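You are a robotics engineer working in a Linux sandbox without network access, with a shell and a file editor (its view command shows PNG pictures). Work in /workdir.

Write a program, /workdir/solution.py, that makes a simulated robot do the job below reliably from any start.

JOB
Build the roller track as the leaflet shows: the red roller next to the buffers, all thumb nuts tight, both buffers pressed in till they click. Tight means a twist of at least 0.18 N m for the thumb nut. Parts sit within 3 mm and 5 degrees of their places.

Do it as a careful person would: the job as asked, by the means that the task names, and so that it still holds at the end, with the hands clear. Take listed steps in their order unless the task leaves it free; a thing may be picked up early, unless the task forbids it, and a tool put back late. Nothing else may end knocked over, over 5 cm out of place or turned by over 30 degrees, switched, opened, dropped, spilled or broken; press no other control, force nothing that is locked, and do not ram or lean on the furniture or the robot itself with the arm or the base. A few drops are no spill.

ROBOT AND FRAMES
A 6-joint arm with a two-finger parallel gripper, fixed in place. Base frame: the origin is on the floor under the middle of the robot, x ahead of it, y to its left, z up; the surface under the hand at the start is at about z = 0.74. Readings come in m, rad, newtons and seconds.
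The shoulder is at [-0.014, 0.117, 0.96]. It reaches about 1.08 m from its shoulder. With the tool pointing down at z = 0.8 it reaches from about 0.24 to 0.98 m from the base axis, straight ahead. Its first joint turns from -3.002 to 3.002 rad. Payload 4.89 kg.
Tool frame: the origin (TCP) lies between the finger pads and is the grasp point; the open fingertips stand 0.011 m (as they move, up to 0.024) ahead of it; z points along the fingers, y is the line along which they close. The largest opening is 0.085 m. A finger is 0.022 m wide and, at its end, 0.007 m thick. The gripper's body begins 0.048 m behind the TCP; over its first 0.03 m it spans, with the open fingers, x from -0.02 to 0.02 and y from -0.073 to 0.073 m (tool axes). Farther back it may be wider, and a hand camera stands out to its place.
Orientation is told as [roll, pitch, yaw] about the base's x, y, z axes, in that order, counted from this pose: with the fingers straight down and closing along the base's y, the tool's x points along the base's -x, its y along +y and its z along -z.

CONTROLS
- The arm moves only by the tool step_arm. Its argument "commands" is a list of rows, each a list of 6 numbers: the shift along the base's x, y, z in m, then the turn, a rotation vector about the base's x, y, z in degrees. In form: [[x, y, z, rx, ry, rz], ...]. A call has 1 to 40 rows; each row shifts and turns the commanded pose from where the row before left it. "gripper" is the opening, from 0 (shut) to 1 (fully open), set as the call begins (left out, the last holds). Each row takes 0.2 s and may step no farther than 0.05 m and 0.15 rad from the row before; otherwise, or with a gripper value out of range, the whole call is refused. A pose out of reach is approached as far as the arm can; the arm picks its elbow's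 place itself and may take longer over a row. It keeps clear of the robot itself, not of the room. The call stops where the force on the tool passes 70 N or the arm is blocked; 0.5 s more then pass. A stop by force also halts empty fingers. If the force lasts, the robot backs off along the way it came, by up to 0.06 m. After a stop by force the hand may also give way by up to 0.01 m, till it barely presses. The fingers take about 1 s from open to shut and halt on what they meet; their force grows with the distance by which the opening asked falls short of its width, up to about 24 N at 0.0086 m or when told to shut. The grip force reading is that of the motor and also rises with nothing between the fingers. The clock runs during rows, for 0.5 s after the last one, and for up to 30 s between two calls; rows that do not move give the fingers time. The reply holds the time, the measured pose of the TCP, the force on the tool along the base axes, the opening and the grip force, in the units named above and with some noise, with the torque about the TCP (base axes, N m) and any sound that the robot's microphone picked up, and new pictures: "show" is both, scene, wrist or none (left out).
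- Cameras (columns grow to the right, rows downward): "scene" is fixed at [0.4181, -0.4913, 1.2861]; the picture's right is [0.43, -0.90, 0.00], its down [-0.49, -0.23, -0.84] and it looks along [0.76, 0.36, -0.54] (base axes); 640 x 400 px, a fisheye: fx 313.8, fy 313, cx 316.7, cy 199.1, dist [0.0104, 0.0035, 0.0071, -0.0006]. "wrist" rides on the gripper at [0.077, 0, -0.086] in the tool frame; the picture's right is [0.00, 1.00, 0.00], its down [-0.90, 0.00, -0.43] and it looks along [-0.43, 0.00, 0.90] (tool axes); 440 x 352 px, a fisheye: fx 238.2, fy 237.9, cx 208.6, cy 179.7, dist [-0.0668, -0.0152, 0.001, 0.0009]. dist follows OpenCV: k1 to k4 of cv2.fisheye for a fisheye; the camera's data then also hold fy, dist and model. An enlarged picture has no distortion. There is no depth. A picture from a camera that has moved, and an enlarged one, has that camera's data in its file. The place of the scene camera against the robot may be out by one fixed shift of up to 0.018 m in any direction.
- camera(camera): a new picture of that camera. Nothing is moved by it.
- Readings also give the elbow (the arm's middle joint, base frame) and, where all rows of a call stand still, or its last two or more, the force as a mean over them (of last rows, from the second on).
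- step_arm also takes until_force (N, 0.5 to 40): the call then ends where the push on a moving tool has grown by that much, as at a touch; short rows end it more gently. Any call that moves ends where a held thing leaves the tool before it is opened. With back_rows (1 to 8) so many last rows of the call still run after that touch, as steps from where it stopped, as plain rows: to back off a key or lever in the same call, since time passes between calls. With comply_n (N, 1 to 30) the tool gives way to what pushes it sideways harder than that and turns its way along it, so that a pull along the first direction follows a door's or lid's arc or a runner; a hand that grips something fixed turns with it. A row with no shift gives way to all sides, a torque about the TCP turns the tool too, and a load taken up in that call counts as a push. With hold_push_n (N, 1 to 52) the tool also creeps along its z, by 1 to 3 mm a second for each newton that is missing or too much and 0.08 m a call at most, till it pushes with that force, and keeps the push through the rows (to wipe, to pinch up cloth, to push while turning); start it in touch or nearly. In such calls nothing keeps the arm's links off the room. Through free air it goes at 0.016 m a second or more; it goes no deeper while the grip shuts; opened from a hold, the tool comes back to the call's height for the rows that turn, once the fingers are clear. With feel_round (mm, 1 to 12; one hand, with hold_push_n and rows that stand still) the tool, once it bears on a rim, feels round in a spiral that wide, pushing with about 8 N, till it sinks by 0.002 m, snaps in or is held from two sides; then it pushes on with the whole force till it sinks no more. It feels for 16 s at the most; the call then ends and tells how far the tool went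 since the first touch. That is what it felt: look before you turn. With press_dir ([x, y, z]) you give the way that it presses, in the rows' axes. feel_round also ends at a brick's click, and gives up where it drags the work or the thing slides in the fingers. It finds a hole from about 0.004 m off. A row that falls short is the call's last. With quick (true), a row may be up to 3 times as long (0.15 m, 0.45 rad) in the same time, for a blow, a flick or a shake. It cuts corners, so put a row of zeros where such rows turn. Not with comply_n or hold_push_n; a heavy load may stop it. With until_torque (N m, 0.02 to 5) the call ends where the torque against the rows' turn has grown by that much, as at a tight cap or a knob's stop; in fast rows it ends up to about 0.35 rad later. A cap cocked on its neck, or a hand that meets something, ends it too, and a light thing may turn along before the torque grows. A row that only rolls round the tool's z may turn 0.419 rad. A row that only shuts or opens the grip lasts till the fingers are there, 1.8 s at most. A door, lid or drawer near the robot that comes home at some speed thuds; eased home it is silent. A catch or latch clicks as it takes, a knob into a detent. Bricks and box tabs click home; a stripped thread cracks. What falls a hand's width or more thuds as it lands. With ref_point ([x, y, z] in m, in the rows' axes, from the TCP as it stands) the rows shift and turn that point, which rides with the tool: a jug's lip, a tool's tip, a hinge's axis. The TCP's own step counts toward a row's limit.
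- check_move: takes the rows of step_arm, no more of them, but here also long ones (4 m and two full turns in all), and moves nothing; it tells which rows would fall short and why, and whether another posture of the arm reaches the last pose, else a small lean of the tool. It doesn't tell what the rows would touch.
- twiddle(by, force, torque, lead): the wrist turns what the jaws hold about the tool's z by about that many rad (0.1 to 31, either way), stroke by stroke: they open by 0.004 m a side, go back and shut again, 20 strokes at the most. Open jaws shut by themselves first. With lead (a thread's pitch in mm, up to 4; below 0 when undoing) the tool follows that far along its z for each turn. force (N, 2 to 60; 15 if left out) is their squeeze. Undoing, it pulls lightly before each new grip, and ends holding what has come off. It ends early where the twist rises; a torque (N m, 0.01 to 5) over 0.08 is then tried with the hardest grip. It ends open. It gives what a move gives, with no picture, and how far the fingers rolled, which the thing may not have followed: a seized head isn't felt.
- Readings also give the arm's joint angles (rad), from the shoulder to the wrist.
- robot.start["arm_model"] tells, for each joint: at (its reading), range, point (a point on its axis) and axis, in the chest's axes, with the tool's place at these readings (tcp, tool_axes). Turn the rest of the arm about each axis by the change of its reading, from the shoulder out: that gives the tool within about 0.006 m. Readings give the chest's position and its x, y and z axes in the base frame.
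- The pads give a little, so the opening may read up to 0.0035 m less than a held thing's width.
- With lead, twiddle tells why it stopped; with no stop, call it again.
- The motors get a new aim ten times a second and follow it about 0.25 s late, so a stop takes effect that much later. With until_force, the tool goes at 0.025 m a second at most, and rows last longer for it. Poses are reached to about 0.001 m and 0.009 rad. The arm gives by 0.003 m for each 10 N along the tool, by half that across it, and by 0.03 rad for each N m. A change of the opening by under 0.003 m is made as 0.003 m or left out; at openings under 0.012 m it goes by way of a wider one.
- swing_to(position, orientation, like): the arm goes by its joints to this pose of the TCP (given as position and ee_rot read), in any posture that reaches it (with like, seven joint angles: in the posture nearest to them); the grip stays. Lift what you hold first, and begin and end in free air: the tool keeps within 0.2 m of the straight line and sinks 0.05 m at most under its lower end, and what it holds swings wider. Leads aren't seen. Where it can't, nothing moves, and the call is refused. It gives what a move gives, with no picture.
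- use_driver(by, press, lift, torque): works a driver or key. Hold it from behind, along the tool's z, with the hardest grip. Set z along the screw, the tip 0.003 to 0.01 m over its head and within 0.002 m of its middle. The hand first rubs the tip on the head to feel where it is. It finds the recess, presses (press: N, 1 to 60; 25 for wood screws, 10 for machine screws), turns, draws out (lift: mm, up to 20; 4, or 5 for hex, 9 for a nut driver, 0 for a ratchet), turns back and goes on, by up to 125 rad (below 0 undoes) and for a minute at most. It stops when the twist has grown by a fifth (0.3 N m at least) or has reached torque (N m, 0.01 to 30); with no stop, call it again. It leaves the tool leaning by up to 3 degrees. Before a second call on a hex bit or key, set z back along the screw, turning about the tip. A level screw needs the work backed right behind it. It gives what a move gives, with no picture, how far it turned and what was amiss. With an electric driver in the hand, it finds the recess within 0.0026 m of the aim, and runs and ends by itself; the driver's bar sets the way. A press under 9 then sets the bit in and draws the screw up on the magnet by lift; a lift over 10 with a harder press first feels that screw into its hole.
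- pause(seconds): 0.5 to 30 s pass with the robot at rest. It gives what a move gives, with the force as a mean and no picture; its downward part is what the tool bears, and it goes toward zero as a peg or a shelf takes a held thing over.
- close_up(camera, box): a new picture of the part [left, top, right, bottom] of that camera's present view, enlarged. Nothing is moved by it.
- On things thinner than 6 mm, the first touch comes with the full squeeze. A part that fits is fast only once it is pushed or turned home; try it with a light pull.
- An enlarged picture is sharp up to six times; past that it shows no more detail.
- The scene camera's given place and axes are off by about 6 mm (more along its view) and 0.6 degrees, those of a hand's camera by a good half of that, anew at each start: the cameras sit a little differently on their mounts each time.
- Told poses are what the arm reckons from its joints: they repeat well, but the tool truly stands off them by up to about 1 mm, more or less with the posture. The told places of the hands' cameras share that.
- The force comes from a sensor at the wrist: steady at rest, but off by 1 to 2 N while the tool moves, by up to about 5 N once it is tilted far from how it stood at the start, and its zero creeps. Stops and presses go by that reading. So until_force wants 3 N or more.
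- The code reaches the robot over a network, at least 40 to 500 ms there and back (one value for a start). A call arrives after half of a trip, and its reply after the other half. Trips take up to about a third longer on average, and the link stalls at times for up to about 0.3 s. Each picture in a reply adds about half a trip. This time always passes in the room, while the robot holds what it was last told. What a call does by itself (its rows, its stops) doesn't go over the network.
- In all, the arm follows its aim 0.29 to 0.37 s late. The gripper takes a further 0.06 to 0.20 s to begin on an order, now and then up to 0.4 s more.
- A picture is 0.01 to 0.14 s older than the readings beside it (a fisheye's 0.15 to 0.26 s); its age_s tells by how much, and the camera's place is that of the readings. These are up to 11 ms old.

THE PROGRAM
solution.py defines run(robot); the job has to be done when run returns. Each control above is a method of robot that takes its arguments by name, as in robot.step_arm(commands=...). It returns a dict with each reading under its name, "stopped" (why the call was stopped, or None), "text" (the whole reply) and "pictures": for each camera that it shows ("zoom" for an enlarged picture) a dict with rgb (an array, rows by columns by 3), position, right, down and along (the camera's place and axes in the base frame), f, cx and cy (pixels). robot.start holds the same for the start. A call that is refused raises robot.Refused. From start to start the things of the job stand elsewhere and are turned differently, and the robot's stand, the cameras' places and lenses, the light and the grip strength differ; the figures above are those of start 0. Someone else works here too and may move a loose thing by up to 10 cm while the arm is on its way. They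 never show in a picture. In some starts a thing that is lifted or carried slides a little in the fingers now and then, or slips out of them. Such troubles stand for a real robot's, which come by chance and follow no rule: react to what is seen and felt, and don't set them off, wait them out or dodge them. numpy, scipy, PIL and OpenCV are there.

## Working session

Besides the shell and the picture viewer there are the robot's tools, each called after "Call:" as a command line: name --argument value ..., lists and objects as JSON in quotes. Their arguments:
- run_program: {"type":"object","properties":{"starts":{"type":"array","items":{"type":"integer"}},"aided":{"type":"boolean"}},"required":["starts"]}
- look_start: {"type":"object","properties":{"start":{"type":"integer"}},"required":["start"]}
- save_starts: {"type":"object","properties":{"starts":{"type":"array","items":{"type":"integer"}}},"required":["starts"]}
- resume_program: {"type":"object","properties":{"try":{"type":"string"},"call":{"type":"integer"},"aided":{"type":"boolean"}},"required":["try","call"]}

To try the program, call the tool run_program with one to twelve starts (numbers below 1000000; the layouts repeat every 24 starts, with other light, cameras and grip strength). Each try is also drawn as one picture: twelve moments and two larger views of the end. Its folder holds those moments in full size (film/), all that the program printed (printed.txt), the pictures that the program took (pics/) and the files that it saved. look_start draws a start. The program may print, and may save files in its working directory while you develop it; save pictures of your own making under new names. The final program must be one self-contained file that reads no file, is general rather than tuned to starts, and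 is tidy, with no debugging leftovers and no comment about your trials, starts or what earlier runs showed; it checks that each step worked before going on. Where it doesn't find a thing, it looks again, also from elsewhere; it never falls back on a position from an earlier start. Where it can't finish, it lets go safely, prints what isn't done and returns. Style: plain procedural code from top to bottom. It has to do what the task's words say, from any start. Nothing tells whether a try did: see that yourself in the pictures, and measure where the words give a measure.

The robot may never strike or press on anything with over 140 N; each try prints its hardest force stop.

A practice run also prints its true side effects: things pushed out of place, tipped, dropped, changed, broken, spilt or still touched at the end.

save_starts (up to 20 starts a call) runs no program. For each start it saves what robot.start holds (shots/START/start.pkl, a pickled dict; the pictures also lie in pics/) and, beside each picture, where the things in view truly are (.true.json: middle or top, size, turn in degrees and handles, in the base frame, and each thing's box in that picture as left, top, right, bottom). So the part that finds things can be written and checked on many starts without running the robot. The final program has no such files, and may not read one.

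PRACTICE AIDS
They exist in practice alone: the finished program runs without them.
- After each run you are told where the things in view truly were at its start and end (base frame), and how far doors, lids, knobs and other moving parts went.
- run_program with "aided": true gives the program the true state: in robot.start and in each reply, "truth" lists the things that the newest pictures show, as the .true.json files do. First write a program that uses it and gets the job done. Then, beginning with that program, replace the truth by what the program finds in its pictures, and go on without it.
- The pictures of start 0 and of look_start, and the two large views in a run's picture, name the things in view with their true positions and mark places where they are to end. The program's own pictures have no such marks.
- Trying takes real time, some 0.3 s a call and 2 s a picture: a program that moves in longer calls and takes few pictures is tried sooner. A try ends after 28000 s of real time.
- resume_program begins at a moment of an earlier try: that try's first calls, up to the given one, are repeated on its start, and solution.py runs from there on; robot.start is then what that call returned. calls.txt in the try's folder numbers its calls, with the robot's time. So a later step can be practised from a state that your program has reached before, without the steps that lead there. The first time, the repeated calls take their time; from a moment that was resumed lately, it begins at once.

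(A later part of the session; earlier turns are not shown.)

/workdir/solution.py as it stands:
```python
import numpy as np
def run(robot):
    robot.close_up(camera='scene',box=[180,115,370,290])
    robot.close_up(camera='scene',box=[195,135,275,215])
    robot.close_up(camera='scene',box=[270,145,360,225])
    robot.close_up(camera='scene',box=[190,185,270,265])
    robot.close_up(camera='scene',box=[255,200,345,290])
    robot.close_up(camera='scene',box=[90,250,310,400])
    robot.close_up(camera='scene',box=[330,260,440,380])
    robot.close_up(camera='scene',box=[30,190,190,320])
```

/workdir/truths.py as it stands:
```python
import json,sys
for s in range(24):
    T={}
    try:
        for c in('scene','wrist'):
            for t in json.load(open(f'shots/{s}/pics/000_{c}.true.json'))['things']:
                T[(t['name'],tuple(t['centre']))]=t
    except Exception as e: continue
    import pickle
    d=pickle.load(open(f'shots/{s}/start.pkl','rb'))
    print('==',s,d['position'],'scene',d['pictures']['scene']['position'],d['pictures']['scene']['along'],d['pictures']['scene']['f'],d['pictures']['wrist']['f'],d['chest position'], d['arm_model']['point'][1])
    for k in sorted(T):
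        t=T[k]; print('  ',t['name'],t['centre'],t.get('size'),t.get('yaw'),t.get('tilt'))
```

```bash
cd /workdir; ls -R runs/004_start0 | head -60; cat runs/004_start0/calls.txt; cat runs/004_start0/pics/001*.json; python3 truths.py | sed -n '/== 20/,$p'
```

```text
runs/004_start0:
calls.txt
film
film.png
pics
printed.txt
solution.py

runs/004_start0/film:
00_0s.png
01_0s.png
02_0s.png
03_5s.png
04_5s.png
05_5s.png
06_5s.png
07_5s.png
08_5s.png
09_6s.png
10_6s.png
11_6s.png

runs/004_start0/pics:
000_scene.json
000_scene.png
000_wrist.json
000_wrist.png
001_zoom.json
001_zoom.png
002_zoom.json
002_zoom.png
003_zoom.json
003_zoom.png
004_zoom.json
004_zoom.png
005_zoom.json
005_zoom.png
006_zoom.json
006_zoom.png
007_zoom.json
007_zoom.png
008_zoom.json
008_zoom.png
1 0.3 s close_up
2 1.0 s close_up
3 1.6 s close_up
4 2.4 s close_up
5 3.0 s close_up
6 3.7 s close_up
7 4.5 s close_up
8 5.1 s close_up
{"position": [0.4181, -0.4913, 1.2861], "right": [0.432, -0.9019, 0.0], "down": [-0.4875, -0.2336, -0.8413], "along": [0.7587, 0.3635, -0.5406], "f": 977.1, "cx": 467.4, "cy": 307.6, "age_s": 0.201}== 20 [0.5388, 0.1537, 1.0638] scene [ 0.4208 -0.4894  1.2934] [ 0.8701  0.4442 -0.2135] 313.8 238.2 [-0.0, 0.0002, 0.9599] [0.0545, 0.1379, 0.0]
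   guide rail [0.855, -0.257, 0.748] [0.3, 0.018, 0.016] -90.0 0
   guide rail [0.9, -0.289, 0.748] [0.3, 0.018, 0.016] -90.0 0
   red roller [0.603, 0.198, 0.766] [0.03, 0.166, 0.03] -59.0 0
   roller cradle [0.603, 0.198, 0.755] [0.17, 0.17, 0.03] -59.0 0
   rubber buffer [0.943, -0.599, 0.75] [0.02, 0.02, 0.057] -124.0 90
   rubber buffer [0.953, -0.453, 0.75] [0.02, 0.02, 0.057] 68.0 90
   steel roller [0.572, 0.249, 0.766] [0.03, 0.166, 0.03] -59.0 0
   steel roller [0.672, 0.091, 0.755] [0.03, 0.166, 0.03] 92.0 60
   steel roller [0.681, -0.415, 0.766] [0.03, 0.166, 0.03] -79.0 0
   steel roller [0.692, -0.474, 0.766] [0.03, 0.166, 0.03] -79.0 0
   steel roller [0.704, -0.533, 0.766] [0.03, 0.166, 0.03] -79.0 0
   thumb nut [0.769, 0.11, 0.748] [0.026, 0.026, 0.016] 100.0 0
   thumb nut [0.806, 0.017, 0.748] [0.026, 0.026, 0.016] -160.0 0
   thumb nut [0.846, 0.171, 0.748] [0.026, 0.026, 0.016] -32.0 0
   thumb nut [0.927, 0.224, 0.748] [0.026, 0.026, 0.016] -83.0 0
   track frame [0.596, -0.188, 0.775] [0.35, 0.18, 0.07] -21.0 0
== 21 [0.486, -0.3409, 1.0123] scene [ 0.0721 -0.4913  1.301 ] [0.9261 0.3669 0.0877] 313.8 238.2 [-0.0, -0.0, 0.9599] [0.1701, 0.0833, 0.0]
   guide rail [0.792, -0.294, 0.748] [0.3, 0.018, 0.016] -96.0 0
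   guide rail [0.848, -0.274, 0.748] [0.3, 0.018, 0.016] -91.0 0
   red roller [0.651, 0.214, 0.766] [0.03, 0.166, 0.03] -87.0 0
   roller cradle [0.635, -0.584, 0.755] [0.17, 0.17, 0.03] -96.0 0
   rubber buffer [0.799, -0.594, 0.772] [0.02, 0.02, 0.057] -2.0 0
   rubber buffer [0.868, -0.61, 0.75] [0.02, 0.02, 0.057] -19.0 90
   steel roller [0.629, -0.643, 0.766] [0.03, 0.166, 0.03] -96.0 0
   steel roller [0.635, -0.584, 0.766] [0.03, 0.166, 0.03] -96.0 0
   steel roller [0.641, -0.524, 0.766] [0.03, 0.166, 0.03] -96.0 0
   steel roller [0.647, 0.273, 0.766] [0.03, 0.166, 0.03] -87.0 0
   steel roller [0.654, 0.154, 0.766] [0.03, 0.166, 0.03] -87.0 0
   thumb nut [0.691, 0.063, 0.748] [0.026, 0.026, 0.016] 41.0 0
   thumb nut [0.797, 0.247, 0.748] [0.026, 0.026, 0.016] -91.0 0
   thumb nut [0.825, 0.11, 0.748] [0.026, 0.026, 0.016] -91.0 0
   thumb nut [0.861, 0.25, 0.748] [0.026, 0.026, 0.016] -105.0 0
   track frame [0.552, -0.234, 0.775] [0.35, 0.18, 0.07] -116.0 0
== 22 [0.394, 0.1958, 1.05] scene [ 0.2186 -0.6363  1.2794] [-0.0562  0.5724 -0.818 ] 313.8 238.2 [0.0, 0.0001, 0.9601] [0.0357, 0.1358, 0.0]
   guide rail [0.775, -0.211, 0.748] [0.3, 0.018, 0.016] 79.0 0
   guide rail [0.847, -0.172, 0.748] [0.3, 0.018, 0.016] -92.0 0
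   red roller [0.53, 0.139, 0.766] [0.03, 0.166, 0.03] -63.0 0
   roller cradle [0.53, 0.139, 0.755] [0.17, 0.17, 0.03] -63.0 0
   rubber buffer [0.879, -0.44, 0.75] [0.02, 0.02, 0.057] -115.0 90
   rubber buffer [0.94, -0.549, 0.75] [0.02, 0.02, 0.057] -115.0 90
   steel roller [0.503, 0.192, 0.766] [0.03, 0.166, 0.03] -63.0 0
   steel roller [0.558, 0.086, 0.766] [0.03, 0.166, 0.03] -63.0 0
   steel roller [0.639, -0.508, 0.766] [0.03, 0.166, 0.03] -74.0 0
   steel roller [0.656, -0.565, 0.766] [0.03, 0.166, 0.03] -74.0 0
   steel roller [0.672, -0.623, 0.766] [0.03, 0.166, 0.03] -74.0 0
   thumb nut [0.767, -0.013, 0.748] [0.026, 0.026, 0.016] -161.0 0
   thumb nut [0.833, 0.119, 0.748] [0.026, 0.026, 0.016] 80.0 0
   thumb nut [0.878, 0.248, 0.748] [0.026, 0.026, 0.016] -145.0 0
   thumb nut [0.936, 0.125, 0.748] [0.026, 0.026, 0.016] 151.0 0
   track frame [0.584, -0.239, 0.775] [0.35, 0.18, 0.07] 76.0 0
== 23 [0.4104, 0.2116, 1.0618] scene [ 0.0704 -0.4968  1.4469] [ 0.8529  0.1336 -0.5048] 313.8 238.2 [0.0, -0.0001, 0.9598] [0.0312, 0.135, 0.0]
   guide rail [0.749, -0.232, 0.748] [0.3, 0.018, 0.016] -99.0 0
   guide rail [0.833, -0.258, 0.748] [0.3, 0.018, 0.016] -93.0 0
   red roller [0.65, 0.183, 0.766] [0.03, 0.166, 0.03] -80.0 0
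   roller cradle [0.65, 0.183, 0.755] [0.17, 0.17, 0.03] -80.0 0
   rubber buffer [0.858, -0.505, 0.75] [0.02, 0.02, 0.057] -26.0 90
   rubber buffer [0.878, -0.623, 0.75] [0.02, 0.02, 0.057] 117.0 90
   steel roller [0.619, -0.577, 0.766] [0.03, 0.166, 0.03] -92.0 0
   steel roller [0.621, -0.517, 0.766] [0.03, 0.166, 0.03] -92.0 0
   steel roller [0.626, -0.711, 0.755] [0.03, 0.166, 0.03] -112.0 161
   steel roller [0.64, 0.243, 0.766] [0.03, 0.166, 0.03] -80.0 0
   steel roller [0.681, 0.06, 0.758] [0.03, 0.166, 0.03] 168.0 4
   thumb nut [0.787, 0.246, 0.748] [0.026, 0.026, 0.016] -162.0 0
   thumb nut [0.813, 0.194, 0.748] [0.026, 0.026, 0.016] -58.0 0
   thumb nut [0.818, 0.054, 0.748] [0.026, 0.026, 0.016] -39.0 0
   thumb nut [0.907, 0.249, 0.748] [0.026, 0.026, 0.016] 87.0 0
   track frame [0.593, -0.289, 0.775] [0.35, 0.18, 0.07] -95.0 0
```

View /workdir/runs/004_start0/film.png

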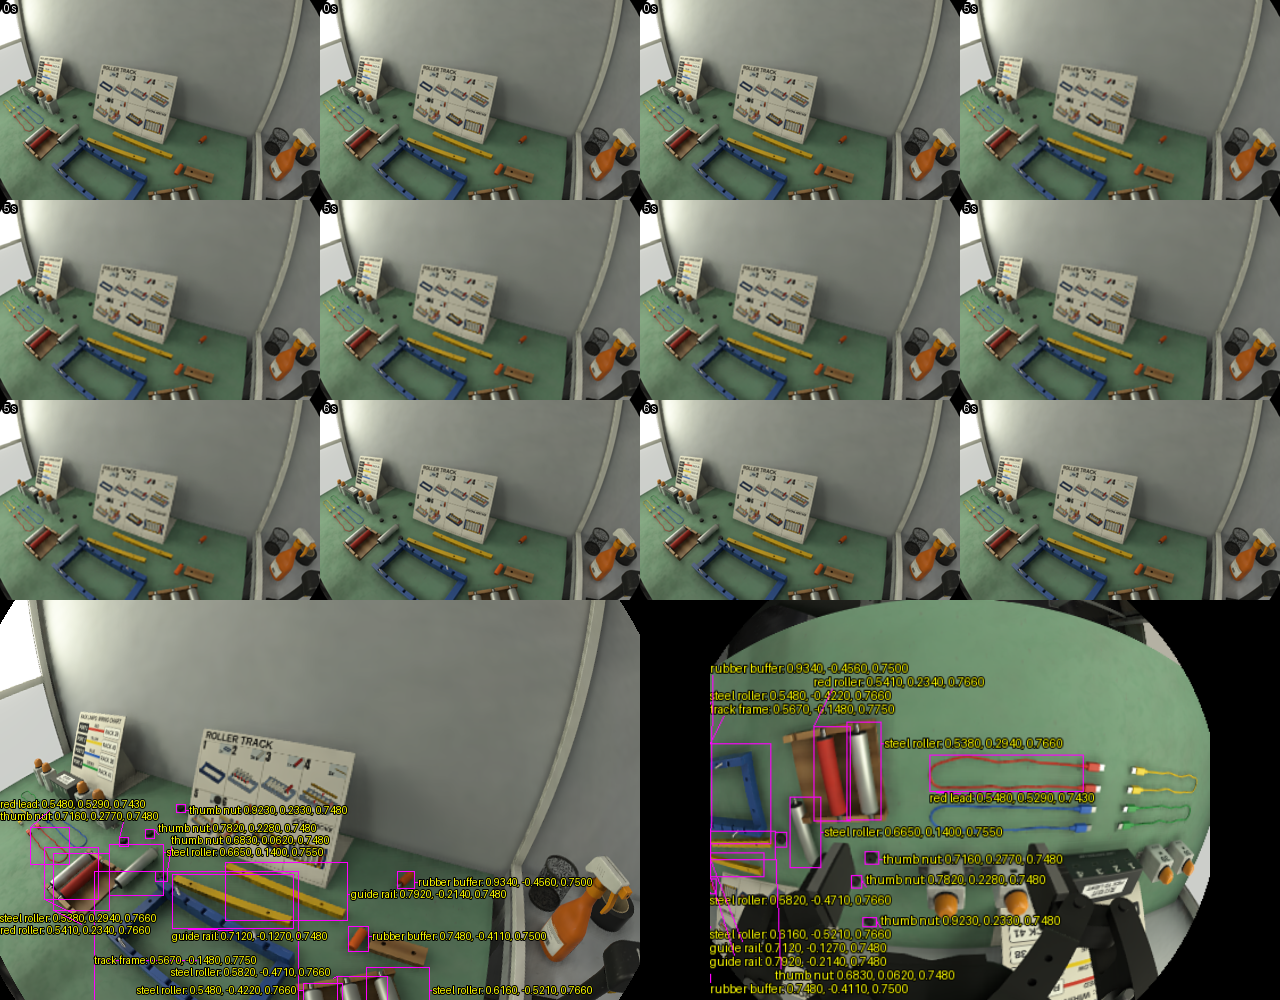

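View /workdir/runs/004_start0/pics/001_zoom.png

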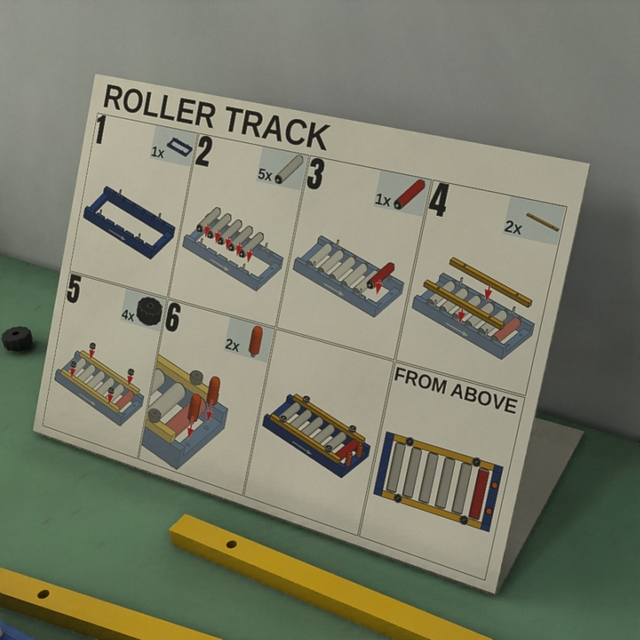

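View /workdir/runs/004_start0/pics/006_zoom.png

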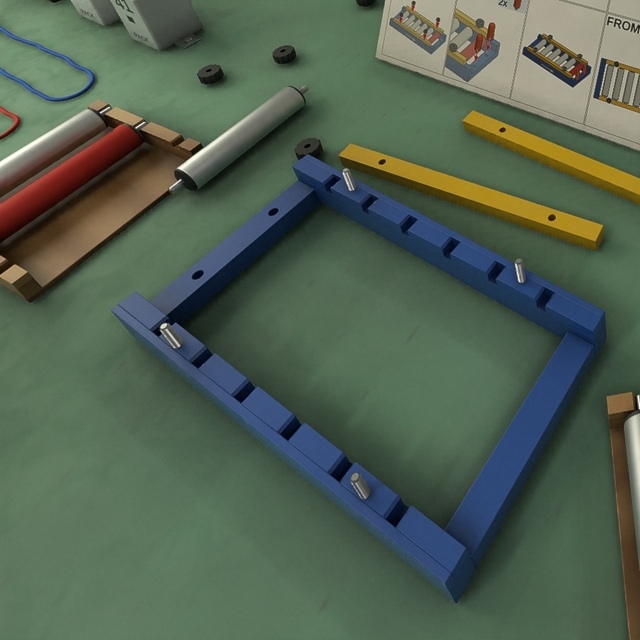

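View /workdir/runs/004_start0/pics/007_zoom.png

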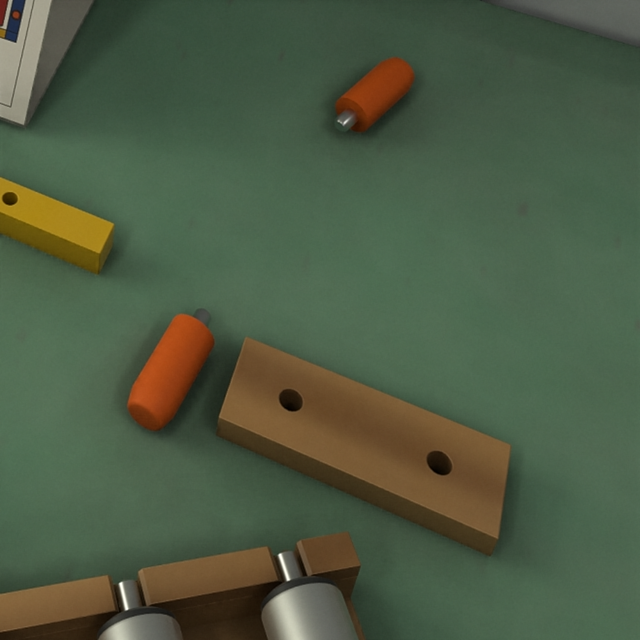

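View /workdir/runs/004_start0/pics/008_zoom.png

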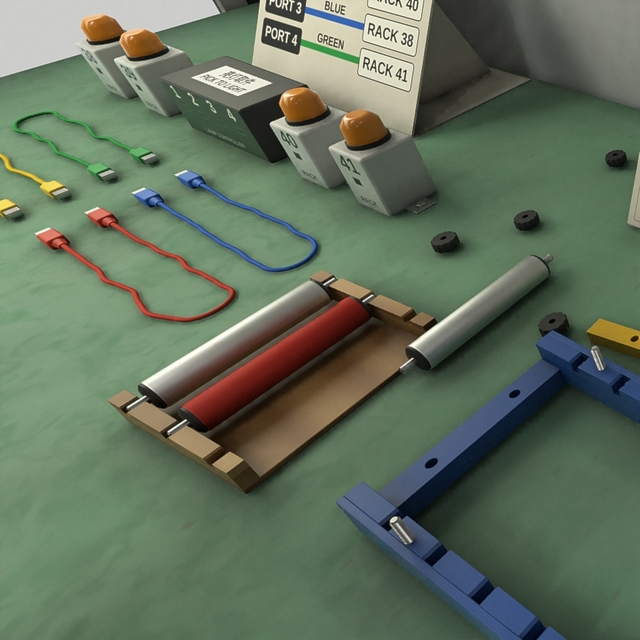

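```bash
cd /workdir; mkdir -p dev; cat > dev/base0.py <<'E'
import numpy as np, time, pickle
from scipy.spatial.transform import Rotation as Rot
R0=np.diag([-1.,1,-1])
S={}
def rz(a): return Rot.from_euler('z',a).as_matrix()
def note(r):
    S['r']=r; S['p']=np.array(r['position']); S['R']=Rot.from_euler('xyz',r['ee_rot']).as_matrix()@R0
    return r
def move(robot,p,R,step=0.045,astep=0.14,**kw):
    p=np.array(p,float)
    d=p-S['p']; w=Rot.from_matrix(R@S['R'].T).as_rotvec()
    n=int(max(1,np.ceil(max(np.linalg.norm(d)/step,np.linalg.norm(w)/astep))))
    rows=[list(d/n)+list(np.degrees(w/n))]*n
    while rows:
        r=note(robot.step_arm(commands=rows[:40],**kw)); rows=rows[40:]
    print('move',np.round(p,4),'->',r['position'],r['ee_rot'],r['stopped'],r['contact_force'],r['clock'])
    return r
def pix(cam,P):
    v=np.array(P)-cam['position']; x,y,z=v@cam['right'],v@cam['down'],v@cam['along']
    r=np.hypot(x,y); th=np.arctan2(r,z); k=cam['dist']
    td=th*(1+k[0]*th**2+k[1]*th**4+k[2]*th**6+k[3]*th**8)
    return np.array([cam['cx']+cam['f']*td*x/r,cam['cy']+cam['fy']*td*y/r])
E
cat dev/base0.py > solution.py; cat >> solution.py <<'E'
def run(robot):
    note(robot.start)
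    print(robot.start.keys())
    c=np.array([0.567,-0.148,0.775])
    r=move(robot,[0.60,-0.148,1.0],R0,show='wrist')
    print(r['text']); print(r['truth'])
    z=robot.close_up(camera='wrist',box=[60,0,380,240]); print(z['text'], {k:(v if k!='rgb' else v.shape) for k,v in z['pictures']['zoom'].items()})
    z=robot.close_up(camera='wrist',box=[0,0,440,352]); print(z['text'], {k:(v if k!='rgb' else v.shape) for k,v in z['pictures']['zoom'].items()})
    for (x,y,zz) in [(0.55,-0.02,0.87),(0.70,-0.02,0.87),(0.70,-0.27,0.87),(0.55,-0.27,0.87)]:
        r=move(robot,[x,y,zz],R0)
        z=robot.close_up(camera='wrist',box=[110,10,310,210]); print({k:(v if k!='rgb' else v.shape) for k,v in z['pictures']['zoom'].items()})
    r=move(robot,[0.55,-0.27,0.9],R0,gripper=0,show='wrist')
    z=robot.close_up(camera='wrist',box=[130,180,290,340])
    print(robot.check_move(commands=[[0.5,-0.2,-0.1,0,0,0]]))
E
```

```text
(no output)
```

Call:
run_program --starts '[0]' --aided true

```text
start 0: the program ran to its end; ended at 22 s after 14 calls; force stops 0; side effects: none; picture: runs/005_start0/film.png
truly, at the start (base frame, m): track frame middle [0.567, -0.148, 0.775], turned 88.0 degrees; steel roller middle [0.538, 0.294, 0.766], turned -87.0 degrees; steel roller middle [0.665, 0.14, 0.755], turned -88.0 degrees; steel roller middle [0.548, -0.422, 0.766], turned -55.0 degrees; steel roller middle [0.582, -0.471, 0.766], turned -55.0 degrees; steel roller middle [0.616, -0.521, 0.766], turned -55.0 degrees; red roller middle [0.541, 0.234, 0.766], turned -87.0 degrees; guide rail middle [0.712, -0.127, 0.748], turned -84.0 degrees; guide rail middle [0.792, -0.214, 0.748], turned -91.0 degrees; thumb nut middle [0.683, 0.062, 0.748], turned -62.0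 degrees; thumb nut middle [0.923, 0.233, 0.748], turned -17.0 degrees; thumb nut middle [0.782, 0.228, 0.748], turned 23.0 degrees; thumb nut middle [0.716, 0.277, 0.748], turned 157.0 degrees; rubber buffer middle [0.748, -0.411, 0.75], turned 172.0 degrees; rubber buffer middle [0.934, -0.456, 0.75], turned -22.0 degrees; red lead middle [0.548, 0.529, 0.743]
truly, at the end (base frame, m): track frame middle [0.567, -0.148, 0.775], turned 88.0 degrees; steel roller middle [0.665, 0.14, 0.755], turned -88.0 degrees; steel roller middle [0.548, -0.422, 0.766], turned -55.0 degrees; steel roller middle [0.582, -0.471, 0.766], turned -55.0 degrees; steel roller middle [0.616, -0.521, 0.766], turned -55.0 degrees; red roller middle [0.541, 0.234, 0.766], turned -87.0 degrees; guide rail middle [0.712, -0.127, 0.748], turned -84.0 degrees; guide rail middle [0.792, -0.214, 0.748], turned -91.0 degrees; thumb nut middle [0.683, 0.062, 0.748], turned -62.0 degrees; thumb nut middle [0.923, 0.233, 0.748], turned -17.0 degrees; thumb nut middle [0.782, 0.228, 0.748], turned 23.0 degrees; thumb nut middle [0.716, 0.277, 0.748], turned 157.0 degrees; rubber buffer middle [0.748, -0.411, 0.75], turned 172.0 degrees; rubber buffer middle [0.934, -0.456, 0.75], turned -22.0 degrees; roller cradle middle [0.582, -0.471, 0.755], turned -55.0 degrees; buffer block middle [0.751, -0.49, 0.747], turned -90.0 degrees
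osture reaches the last pose from here)', 'would fall short': 'row 1 (row 1: joint 3 at its end (1 is at the shoulder); short by 0.18 m and 0.0 rad; no clear posture reaches the last pose from here)', 'truth': [{'name': 'track frame', 'centre': [0.567, -0.148, 0.775], 'size': [0.35, 0.18, 0.07], 'yaw': 88.0, 'tilt': 0, 'foot_top_z': [0.74, 0.81]}, {'name': 'steel roller', 'centre': [0.538, 0.294, 0.766], 'size': [0.03, 0.166, 0.03], 'yaw': -87.0, 'tilt': 0, 'foot_top_z': [0.751, 0.781]}, {'name': 'steel roller', 'centre': [0.665, 0.14, 0.755], 'size': [0.03, 0.166, 0.03], 'yaw': -88.0, 'tilt': 108, 'foot_top_z': [0.736, 0.774]}, {'name': 'steel roller', 'centre': [0.548, -0.422, 0.766], 'size': [0.03, 0.166, 0.03], 'yaw': -55.0, 'tilt': 0, 'foot_top_z': [0.751, 0.781]}, {'name': 'steel roller', 'centre': [0.582, -0.471, 0.766], 'size': [0.03, 0.166, 0.03], 'yaw': -55.0, 'tilt': 0, 'foot_top_z': [0.751, 0.781]}, {'name': 'steel roller', 'centre': [0.616, -0.521, 0.766], 'size': [0.03, 0.166, 0.03], 'yaw': -55.0, 'tilt': 0, 'foot_top_z': [0.751, 0.781]}, {'name': 'red roller', 'centre': [0.541, 0.234, 0.766], 'size': [0.03, 0.166, 0.03], 'yaw': -87.0, 'tilt': 0, 'foot_top_z': [0.751, 0.781]}, {'name': 'guide rail', 'centre': [0.712, -0.127, 0.748], 'size': [0.3, 0.018, 0.016], 'yaw': -84.0, 'tilt': 0, 'foot_top_z': [0.74, 0.756]}, {'name': 'guide rail', 'centre': [0.792, -0.214, 0.748], 'size': [0.3, 0.018, 0.016], 'yaw': -91.0, 'tilt': 0, 'foot_top_z': [0.74, 0.756]}, {'name': 'thumb nut', 'centre': [0.683, 0.062, 0.748], 'size': [0.026, 0.026, 0.016], 'yaw': -62.0, 'tilt': 0, 'foot_top_z': [0.74, 0.756]}, {'name': 'thumb nut', 'centre': [0.923, 0.233, 0.748], 'size': [0.026, 0.026, 0.016], 'yaw': -17.0, 'tilt': 0, 'foot_top_z': [0.74, 0.756]}, {'name': 'thumb nut', 'centre':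 [0.782, 0.228, 0.748], 'size': [0.026, 0.026, 0.016], 'yaw': 23.0, 'tilt': 0, 'foot_top_z': [0.74, 0.756]}, {'name': 'thumb nut', 'centre': [0.716, 0.277, 0.748], 'size': [0.026, 0.026, 0.016], 'yaw': 157.0, 'tilt': 0, 'foot_top_z': [0.74, 0.756]}, {'name': 'rubber buffer', 'centre': [0.748, -0.411, 0.75], 'size': [0.02, 0.02, 0.057], 'yaw': 172.0, 'tilt': 90, 'foot_top_z': [0.74, 0.76]}, {'name': 'rubber buffer', 'centre': [0.934, -0.456, 0.75], 'size': [0.02, 0.02, 0.057], 'yaw': -22.0, 'tilt': 90, 'foot_top_z': [0.74, 0.76]}, {'name': 'roller cradle', 'centre': [0.582, -0.471, 0.755], 'size': [0.17, 0.17, 0.03], 'yaw': -55.0, 'tilt': 0, 'foot_top_z': [0.74, 0.77]}], 'pictures': {}}
```

```bash
cd /workdir; cut -c1-700 runs/005_start0/printed.txt; ls runs/005_start0/pics; cat runs/005_start0/calls.txt
```

```text
dict_keys(['stopped', 'text', 'clock', 'position', 'ee_rot', 'contact_force', 'torque', 'grip_width', 'gripper_force', 'joint angles', 'elbow', 'chest position', 'chest axes', 'truth', 'pictures', 'arm_model'])
move [ 0.6   -0.148  1.   ] -> [0.6005, -0.1479, 1.0] [0.004, 0.002, 0.0] None [-0.3, 1.0, -0.6] 3.8
clock: 3.8
position: [0.6005, -0.1479, 1.0]
ee_rot: [0.004, 0.002, 0.0]
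contact_force: [-0.3, 1.0, -0.6]
torque: [-0.16, -0.03, -0.01]
grip_width: 0.0851
gripper_force: 0.2
joint angles: [-0.51, 0.182, 0.0, 1.742, 1.922, 1.569, -0.51]
elbow: [0.1301, -0.0308, 1.3781]
joints allow a turn about the tool's z of: [3.491, -2.443]
chest position: [0.0, -0.0001, 0.96]
chest axes: [[1.0, -0.0001, 0.0], [0.0001, 1.0, 0.0], [0.0, 0.0, 1.0]]
[{'name': 'track frame', 'centre': [0.567, -0.148, 0.775], 'size': [0.35, 0.18, 0.07], 'yaw': 88.0, 'tilt': 0, 'foot_top_z': [0.74, 0.81]}, {'name': 'steel roller', 'centre': [0.538, 0.294, 0.766], 'size': [0.03, 0.166, 0.03], 'yaw': -87.0, 'tilt': 0, 'foot_top_z': [0.751, 0.781]}, {'name': 'steel roller', 'centre': [0.665, 0.14, 0.755], 'size': [0.03, 0.166, 0.03], 'yaw': -88.0, 'tilt': 108, 'foot_top_z': [0.736, 0.774]}, {'name': 'steel roller', 'centre': [0.548, -0.422, 0.766], 'size': [0.03, 0.166, 0.03], 'yaw': -55.0, 'tilt': 0, 'foot_top_z': [0.751, 0.781]}, {'name': 'steel roller', 'centre': [0.582, -0.471, 0.766], 'size': [0.03, 0.166, 0.03], 'yaw': -55.0, 'tilt': 0, 'foot_top_z': [0
0.55 times; it has an f, cx and cy of its own {'position': array([ 0.524 , -0.1477,  1.0864]), 'right': array([-2.1e-03,  1.0e+00,  8.0e-04]), 'down': array([0.9027, 0.0015, 0.4302]), 'along': array([ 0.4302,  0.0017, -0.9027]), 'f': 131.5, 'cx': 157.9, 'cy': 281.7, 'age_s': 0.188, 'rgb': (440, 440, 3)}
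0.43 times; it has an f, cx and cy of its own {'position': array([ 0.524 , -0.1476,  1.0864]), 'right': array([-0.0021,  1.    ,  0.001 ]), 'down': array([0.9027, 0.0015, 0.4302]), 'along': array([ 0.4302,  0.0018, -0.9027]), 'f': 102.6, 'cx': 219.8, 'cy': 219.8, 'age_s': 0.163, 'rgb': (440, 440, 3)}
move [ 0.55 -0.02  0.87] -> [0.5501, -0.0192, 0.8704] [-0.002, 0.0, 0.0] None [0.0, 0.0, 0.2] 7.4
{'position': array([ 0.4739, -0.0191,  0.9566]), 'right': array([-0.002 ,  1.    , -0.0023]), 'down': array([0.9027, 0.0027, 0.4303]), 'along': array([ 0.4303, -0.0012, -0.9027]), 'f': 358.1, 'cx': 215.8, 'cy': 382.7, 'age_s': 0.173, 'rgb': (440, 440, 3)}
move [ 0.7  -0.02  0.87] -> [0.6998, -0.0204, 0.8699] [-0.004, 0.005, 0.0] None [-0.4, 0.7, -0.4] 10.0
{'position': array([ 0.6236, -0.02  ,  0.9563]), 'right': array([-0.002 ,  1.    , -0.0018]), 'down': array([0.9029, 0.0025, 0.43  ]), 'along': array([ 4.300e-01, -8.000e-04, -9.029e-01]), 'f': 358.1, 'cx': 215.8, 'cy': 382.7, 'age_s': 0.165, 'rgb': (440, 440, 3)}
move [ 0.7  -0.27  0.87] -> [0.7002, -0.2687, 0.8701] [0.005, -0.007, 0.002] None [0.3, -0.4, -0.2] 14.1
{'position': array([ 0.6232, -0.2695,  0.9557]), 'right': array([-0.0032,  1.    ,  0.0067]), 'down': array([ 8.994e-01, -1.000e-04,  4.372e-01]), 'along': array([ 0.4372,  0.0074, -0.8994]), 'f': 358.1, 'cx': 215.8, 'cy': 382.7, 'age_s': 0.19, 'rgb': (440, 440, 3)}
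move [ 0.55 -0.27  0.87] -> [0.5498, -0.2708, 0.8698] [-0.002, 0.0, 0.002] None [0.9, 0.2, 0.3] 17.7
{'position': array([ 0.4738, -0.271 ,  0.9561]), 'right': array([-0.0033,  1.    , -0.0011]), 'down': array([0.9025, 0.0034, 0.4307]), 'along': array([ 4.307e-01,  5.000e-04, -9.025e-01]), 'f': 358.1, 'cx': 215.8, 'cy': 382.7, 'age_s': 0.162, 'rgb': (440, 440, 3)}
move [ 0.55 -0.27  0.9 ] -> [0.5507, -0.2702, 0.9002] [-0.004, -0.003, -0.005] None [0.3, 0.5, -0.6] 20.4
{'stopped': None, 'text': 'would fall short: row 1 (row 1: joint 3 at its end (1 is at the shoulder); short by 0.18 m and 0.0 rad; no clear posture reaches the last pose from here)', 'would fall short': 'row 1 (row 1: joint 3 at its end (1 is at the shoulder); short by 0.18 m and 0.0 rad; no clear posture reaches the last pose from here)', 'truth': [{'name': 'track frame', 'centre': [0.567, -0.148, 0.775], 'size': [0.35, 0.18, 0.07], 'yaw': 88.0, 'tilt': 0, 'foot_top_z': [0.74, 0.81]}, {'name': 'steel roller', 'centre': [0.538, 0.294, 0.766], 'size': [0.03, 0.166, 0.03], 'yaw': -87.0, 'tilt': 0, 'foot_top_z': [0.751, 0.781]}, {'name': 'steel roller', 'centre': [0.665, 0.14, 0.755], 'size': [
000_scene.json
000_scene.png
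000_wrist.json
000_wrist.png
001_wrist.json
001_wrist.png
002_zoom.json
002_zoom.png
003_zoom.json
003_zoom.png
006_zoom.json
006_zoom.png
008_zoom.json
008_zoom.png
011_zoom.json
011_zoom.png
014_zoom.json
014_zoom.png
015_wrist.json
015_wrist.png
016_zoom.json
016_zoom.png
1 3.8 s step_arm
2 4.4 s close_up
3 5.1 s close_up
4 7.4 s step_arm
5 7.9 s close_up
6 10.0 s step_arm
7 10.5 s close_up
8 14.1 s step_arm
9 14.7 s close_up
10 17.7 s step_arm
11 18.2 s close_up
12 20.4 s step_arm
13 21.1 s close_up
14 21.8 s check_move
```

```bash
cd /workdir; cat > dev/mont.py <<'E'
import sys,cv2,numpy as np
# usage: mont.py out cols size files...
out,cols,size=sys.argv[1],int(sys.argv[2]),int(sys.argv[3]); fs=sys.argv[4:]
ims=[]
for f in fs:
    im=cv2.imread(f); s=size/max(im.shape[:2]); im=cv2.resize(im,None,fx=s,fy=s,interpolation=cv2.INTER_CUBIC if s>1 else cv2.INTER_AREA)
    cv2.putText(im,f.split('/')[-1][:-4] if 'shots' not in f else f.split('/')[1],(3,14),0,0.5,(0,255,255),1); ims.append(im)
H=max(i.shape[0] for i in ims); W=max(i.shape[1] for i in ims)
rows=(len(ims)+cols-1)//cols; M=np.zeros((rows*H,cols*W,3),np.uint8)
for k,i in enumerate(ims): M[k//cols*H:k//cols*H+i.shape[0],k%cols*W:k%cols*W+i.shape[1]]=i
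cv2.imwrite(out,M)
E
P=runs/005_start0/pics; python3 dev/mont.py m.png 3 500 $P/001_wrist.png $P/002_zoom.png $P/006_zoom.png $P/008_zoom.png $P/011_zoom.png $P/016_zoom.png
```

```text
(no output)
```

View /workdir/m.png

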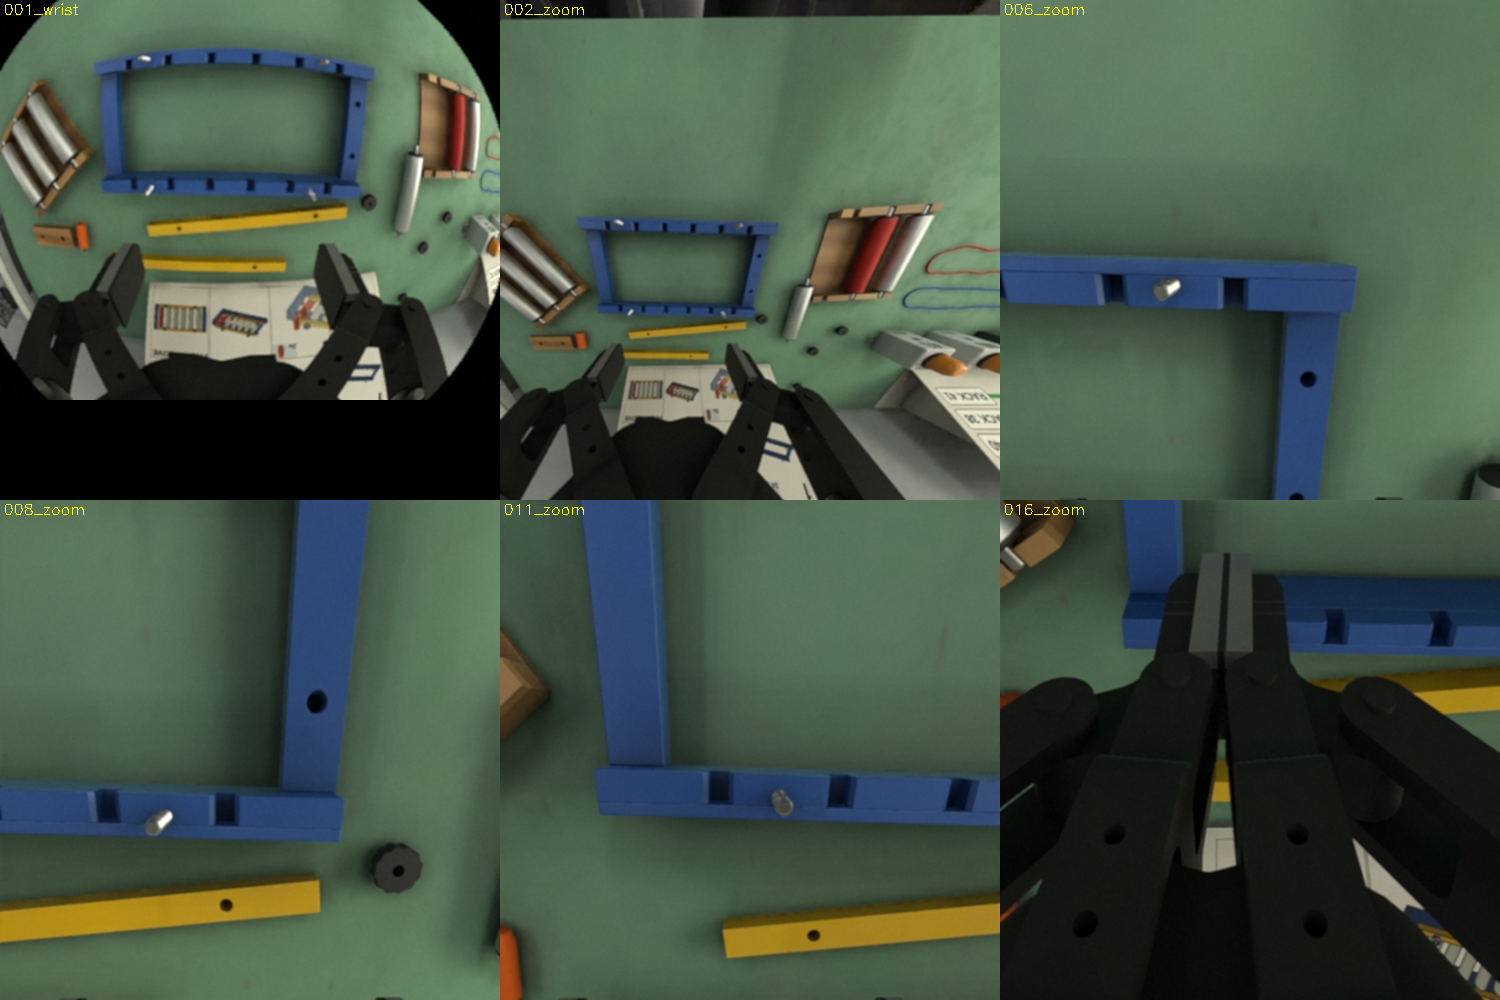

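```bash
cd /workdir; python3 dev/mont.py m.png 4 480 $(for i in $(seq 0 23); do echo shots/$i/pics/000_scene.png; done); python3 dev/mont.py m2.png 6 330 $(for i in $(seq 0 23); do echo shots/$i/pics/000_wrist.png; done)
```

```text
(no output)
```

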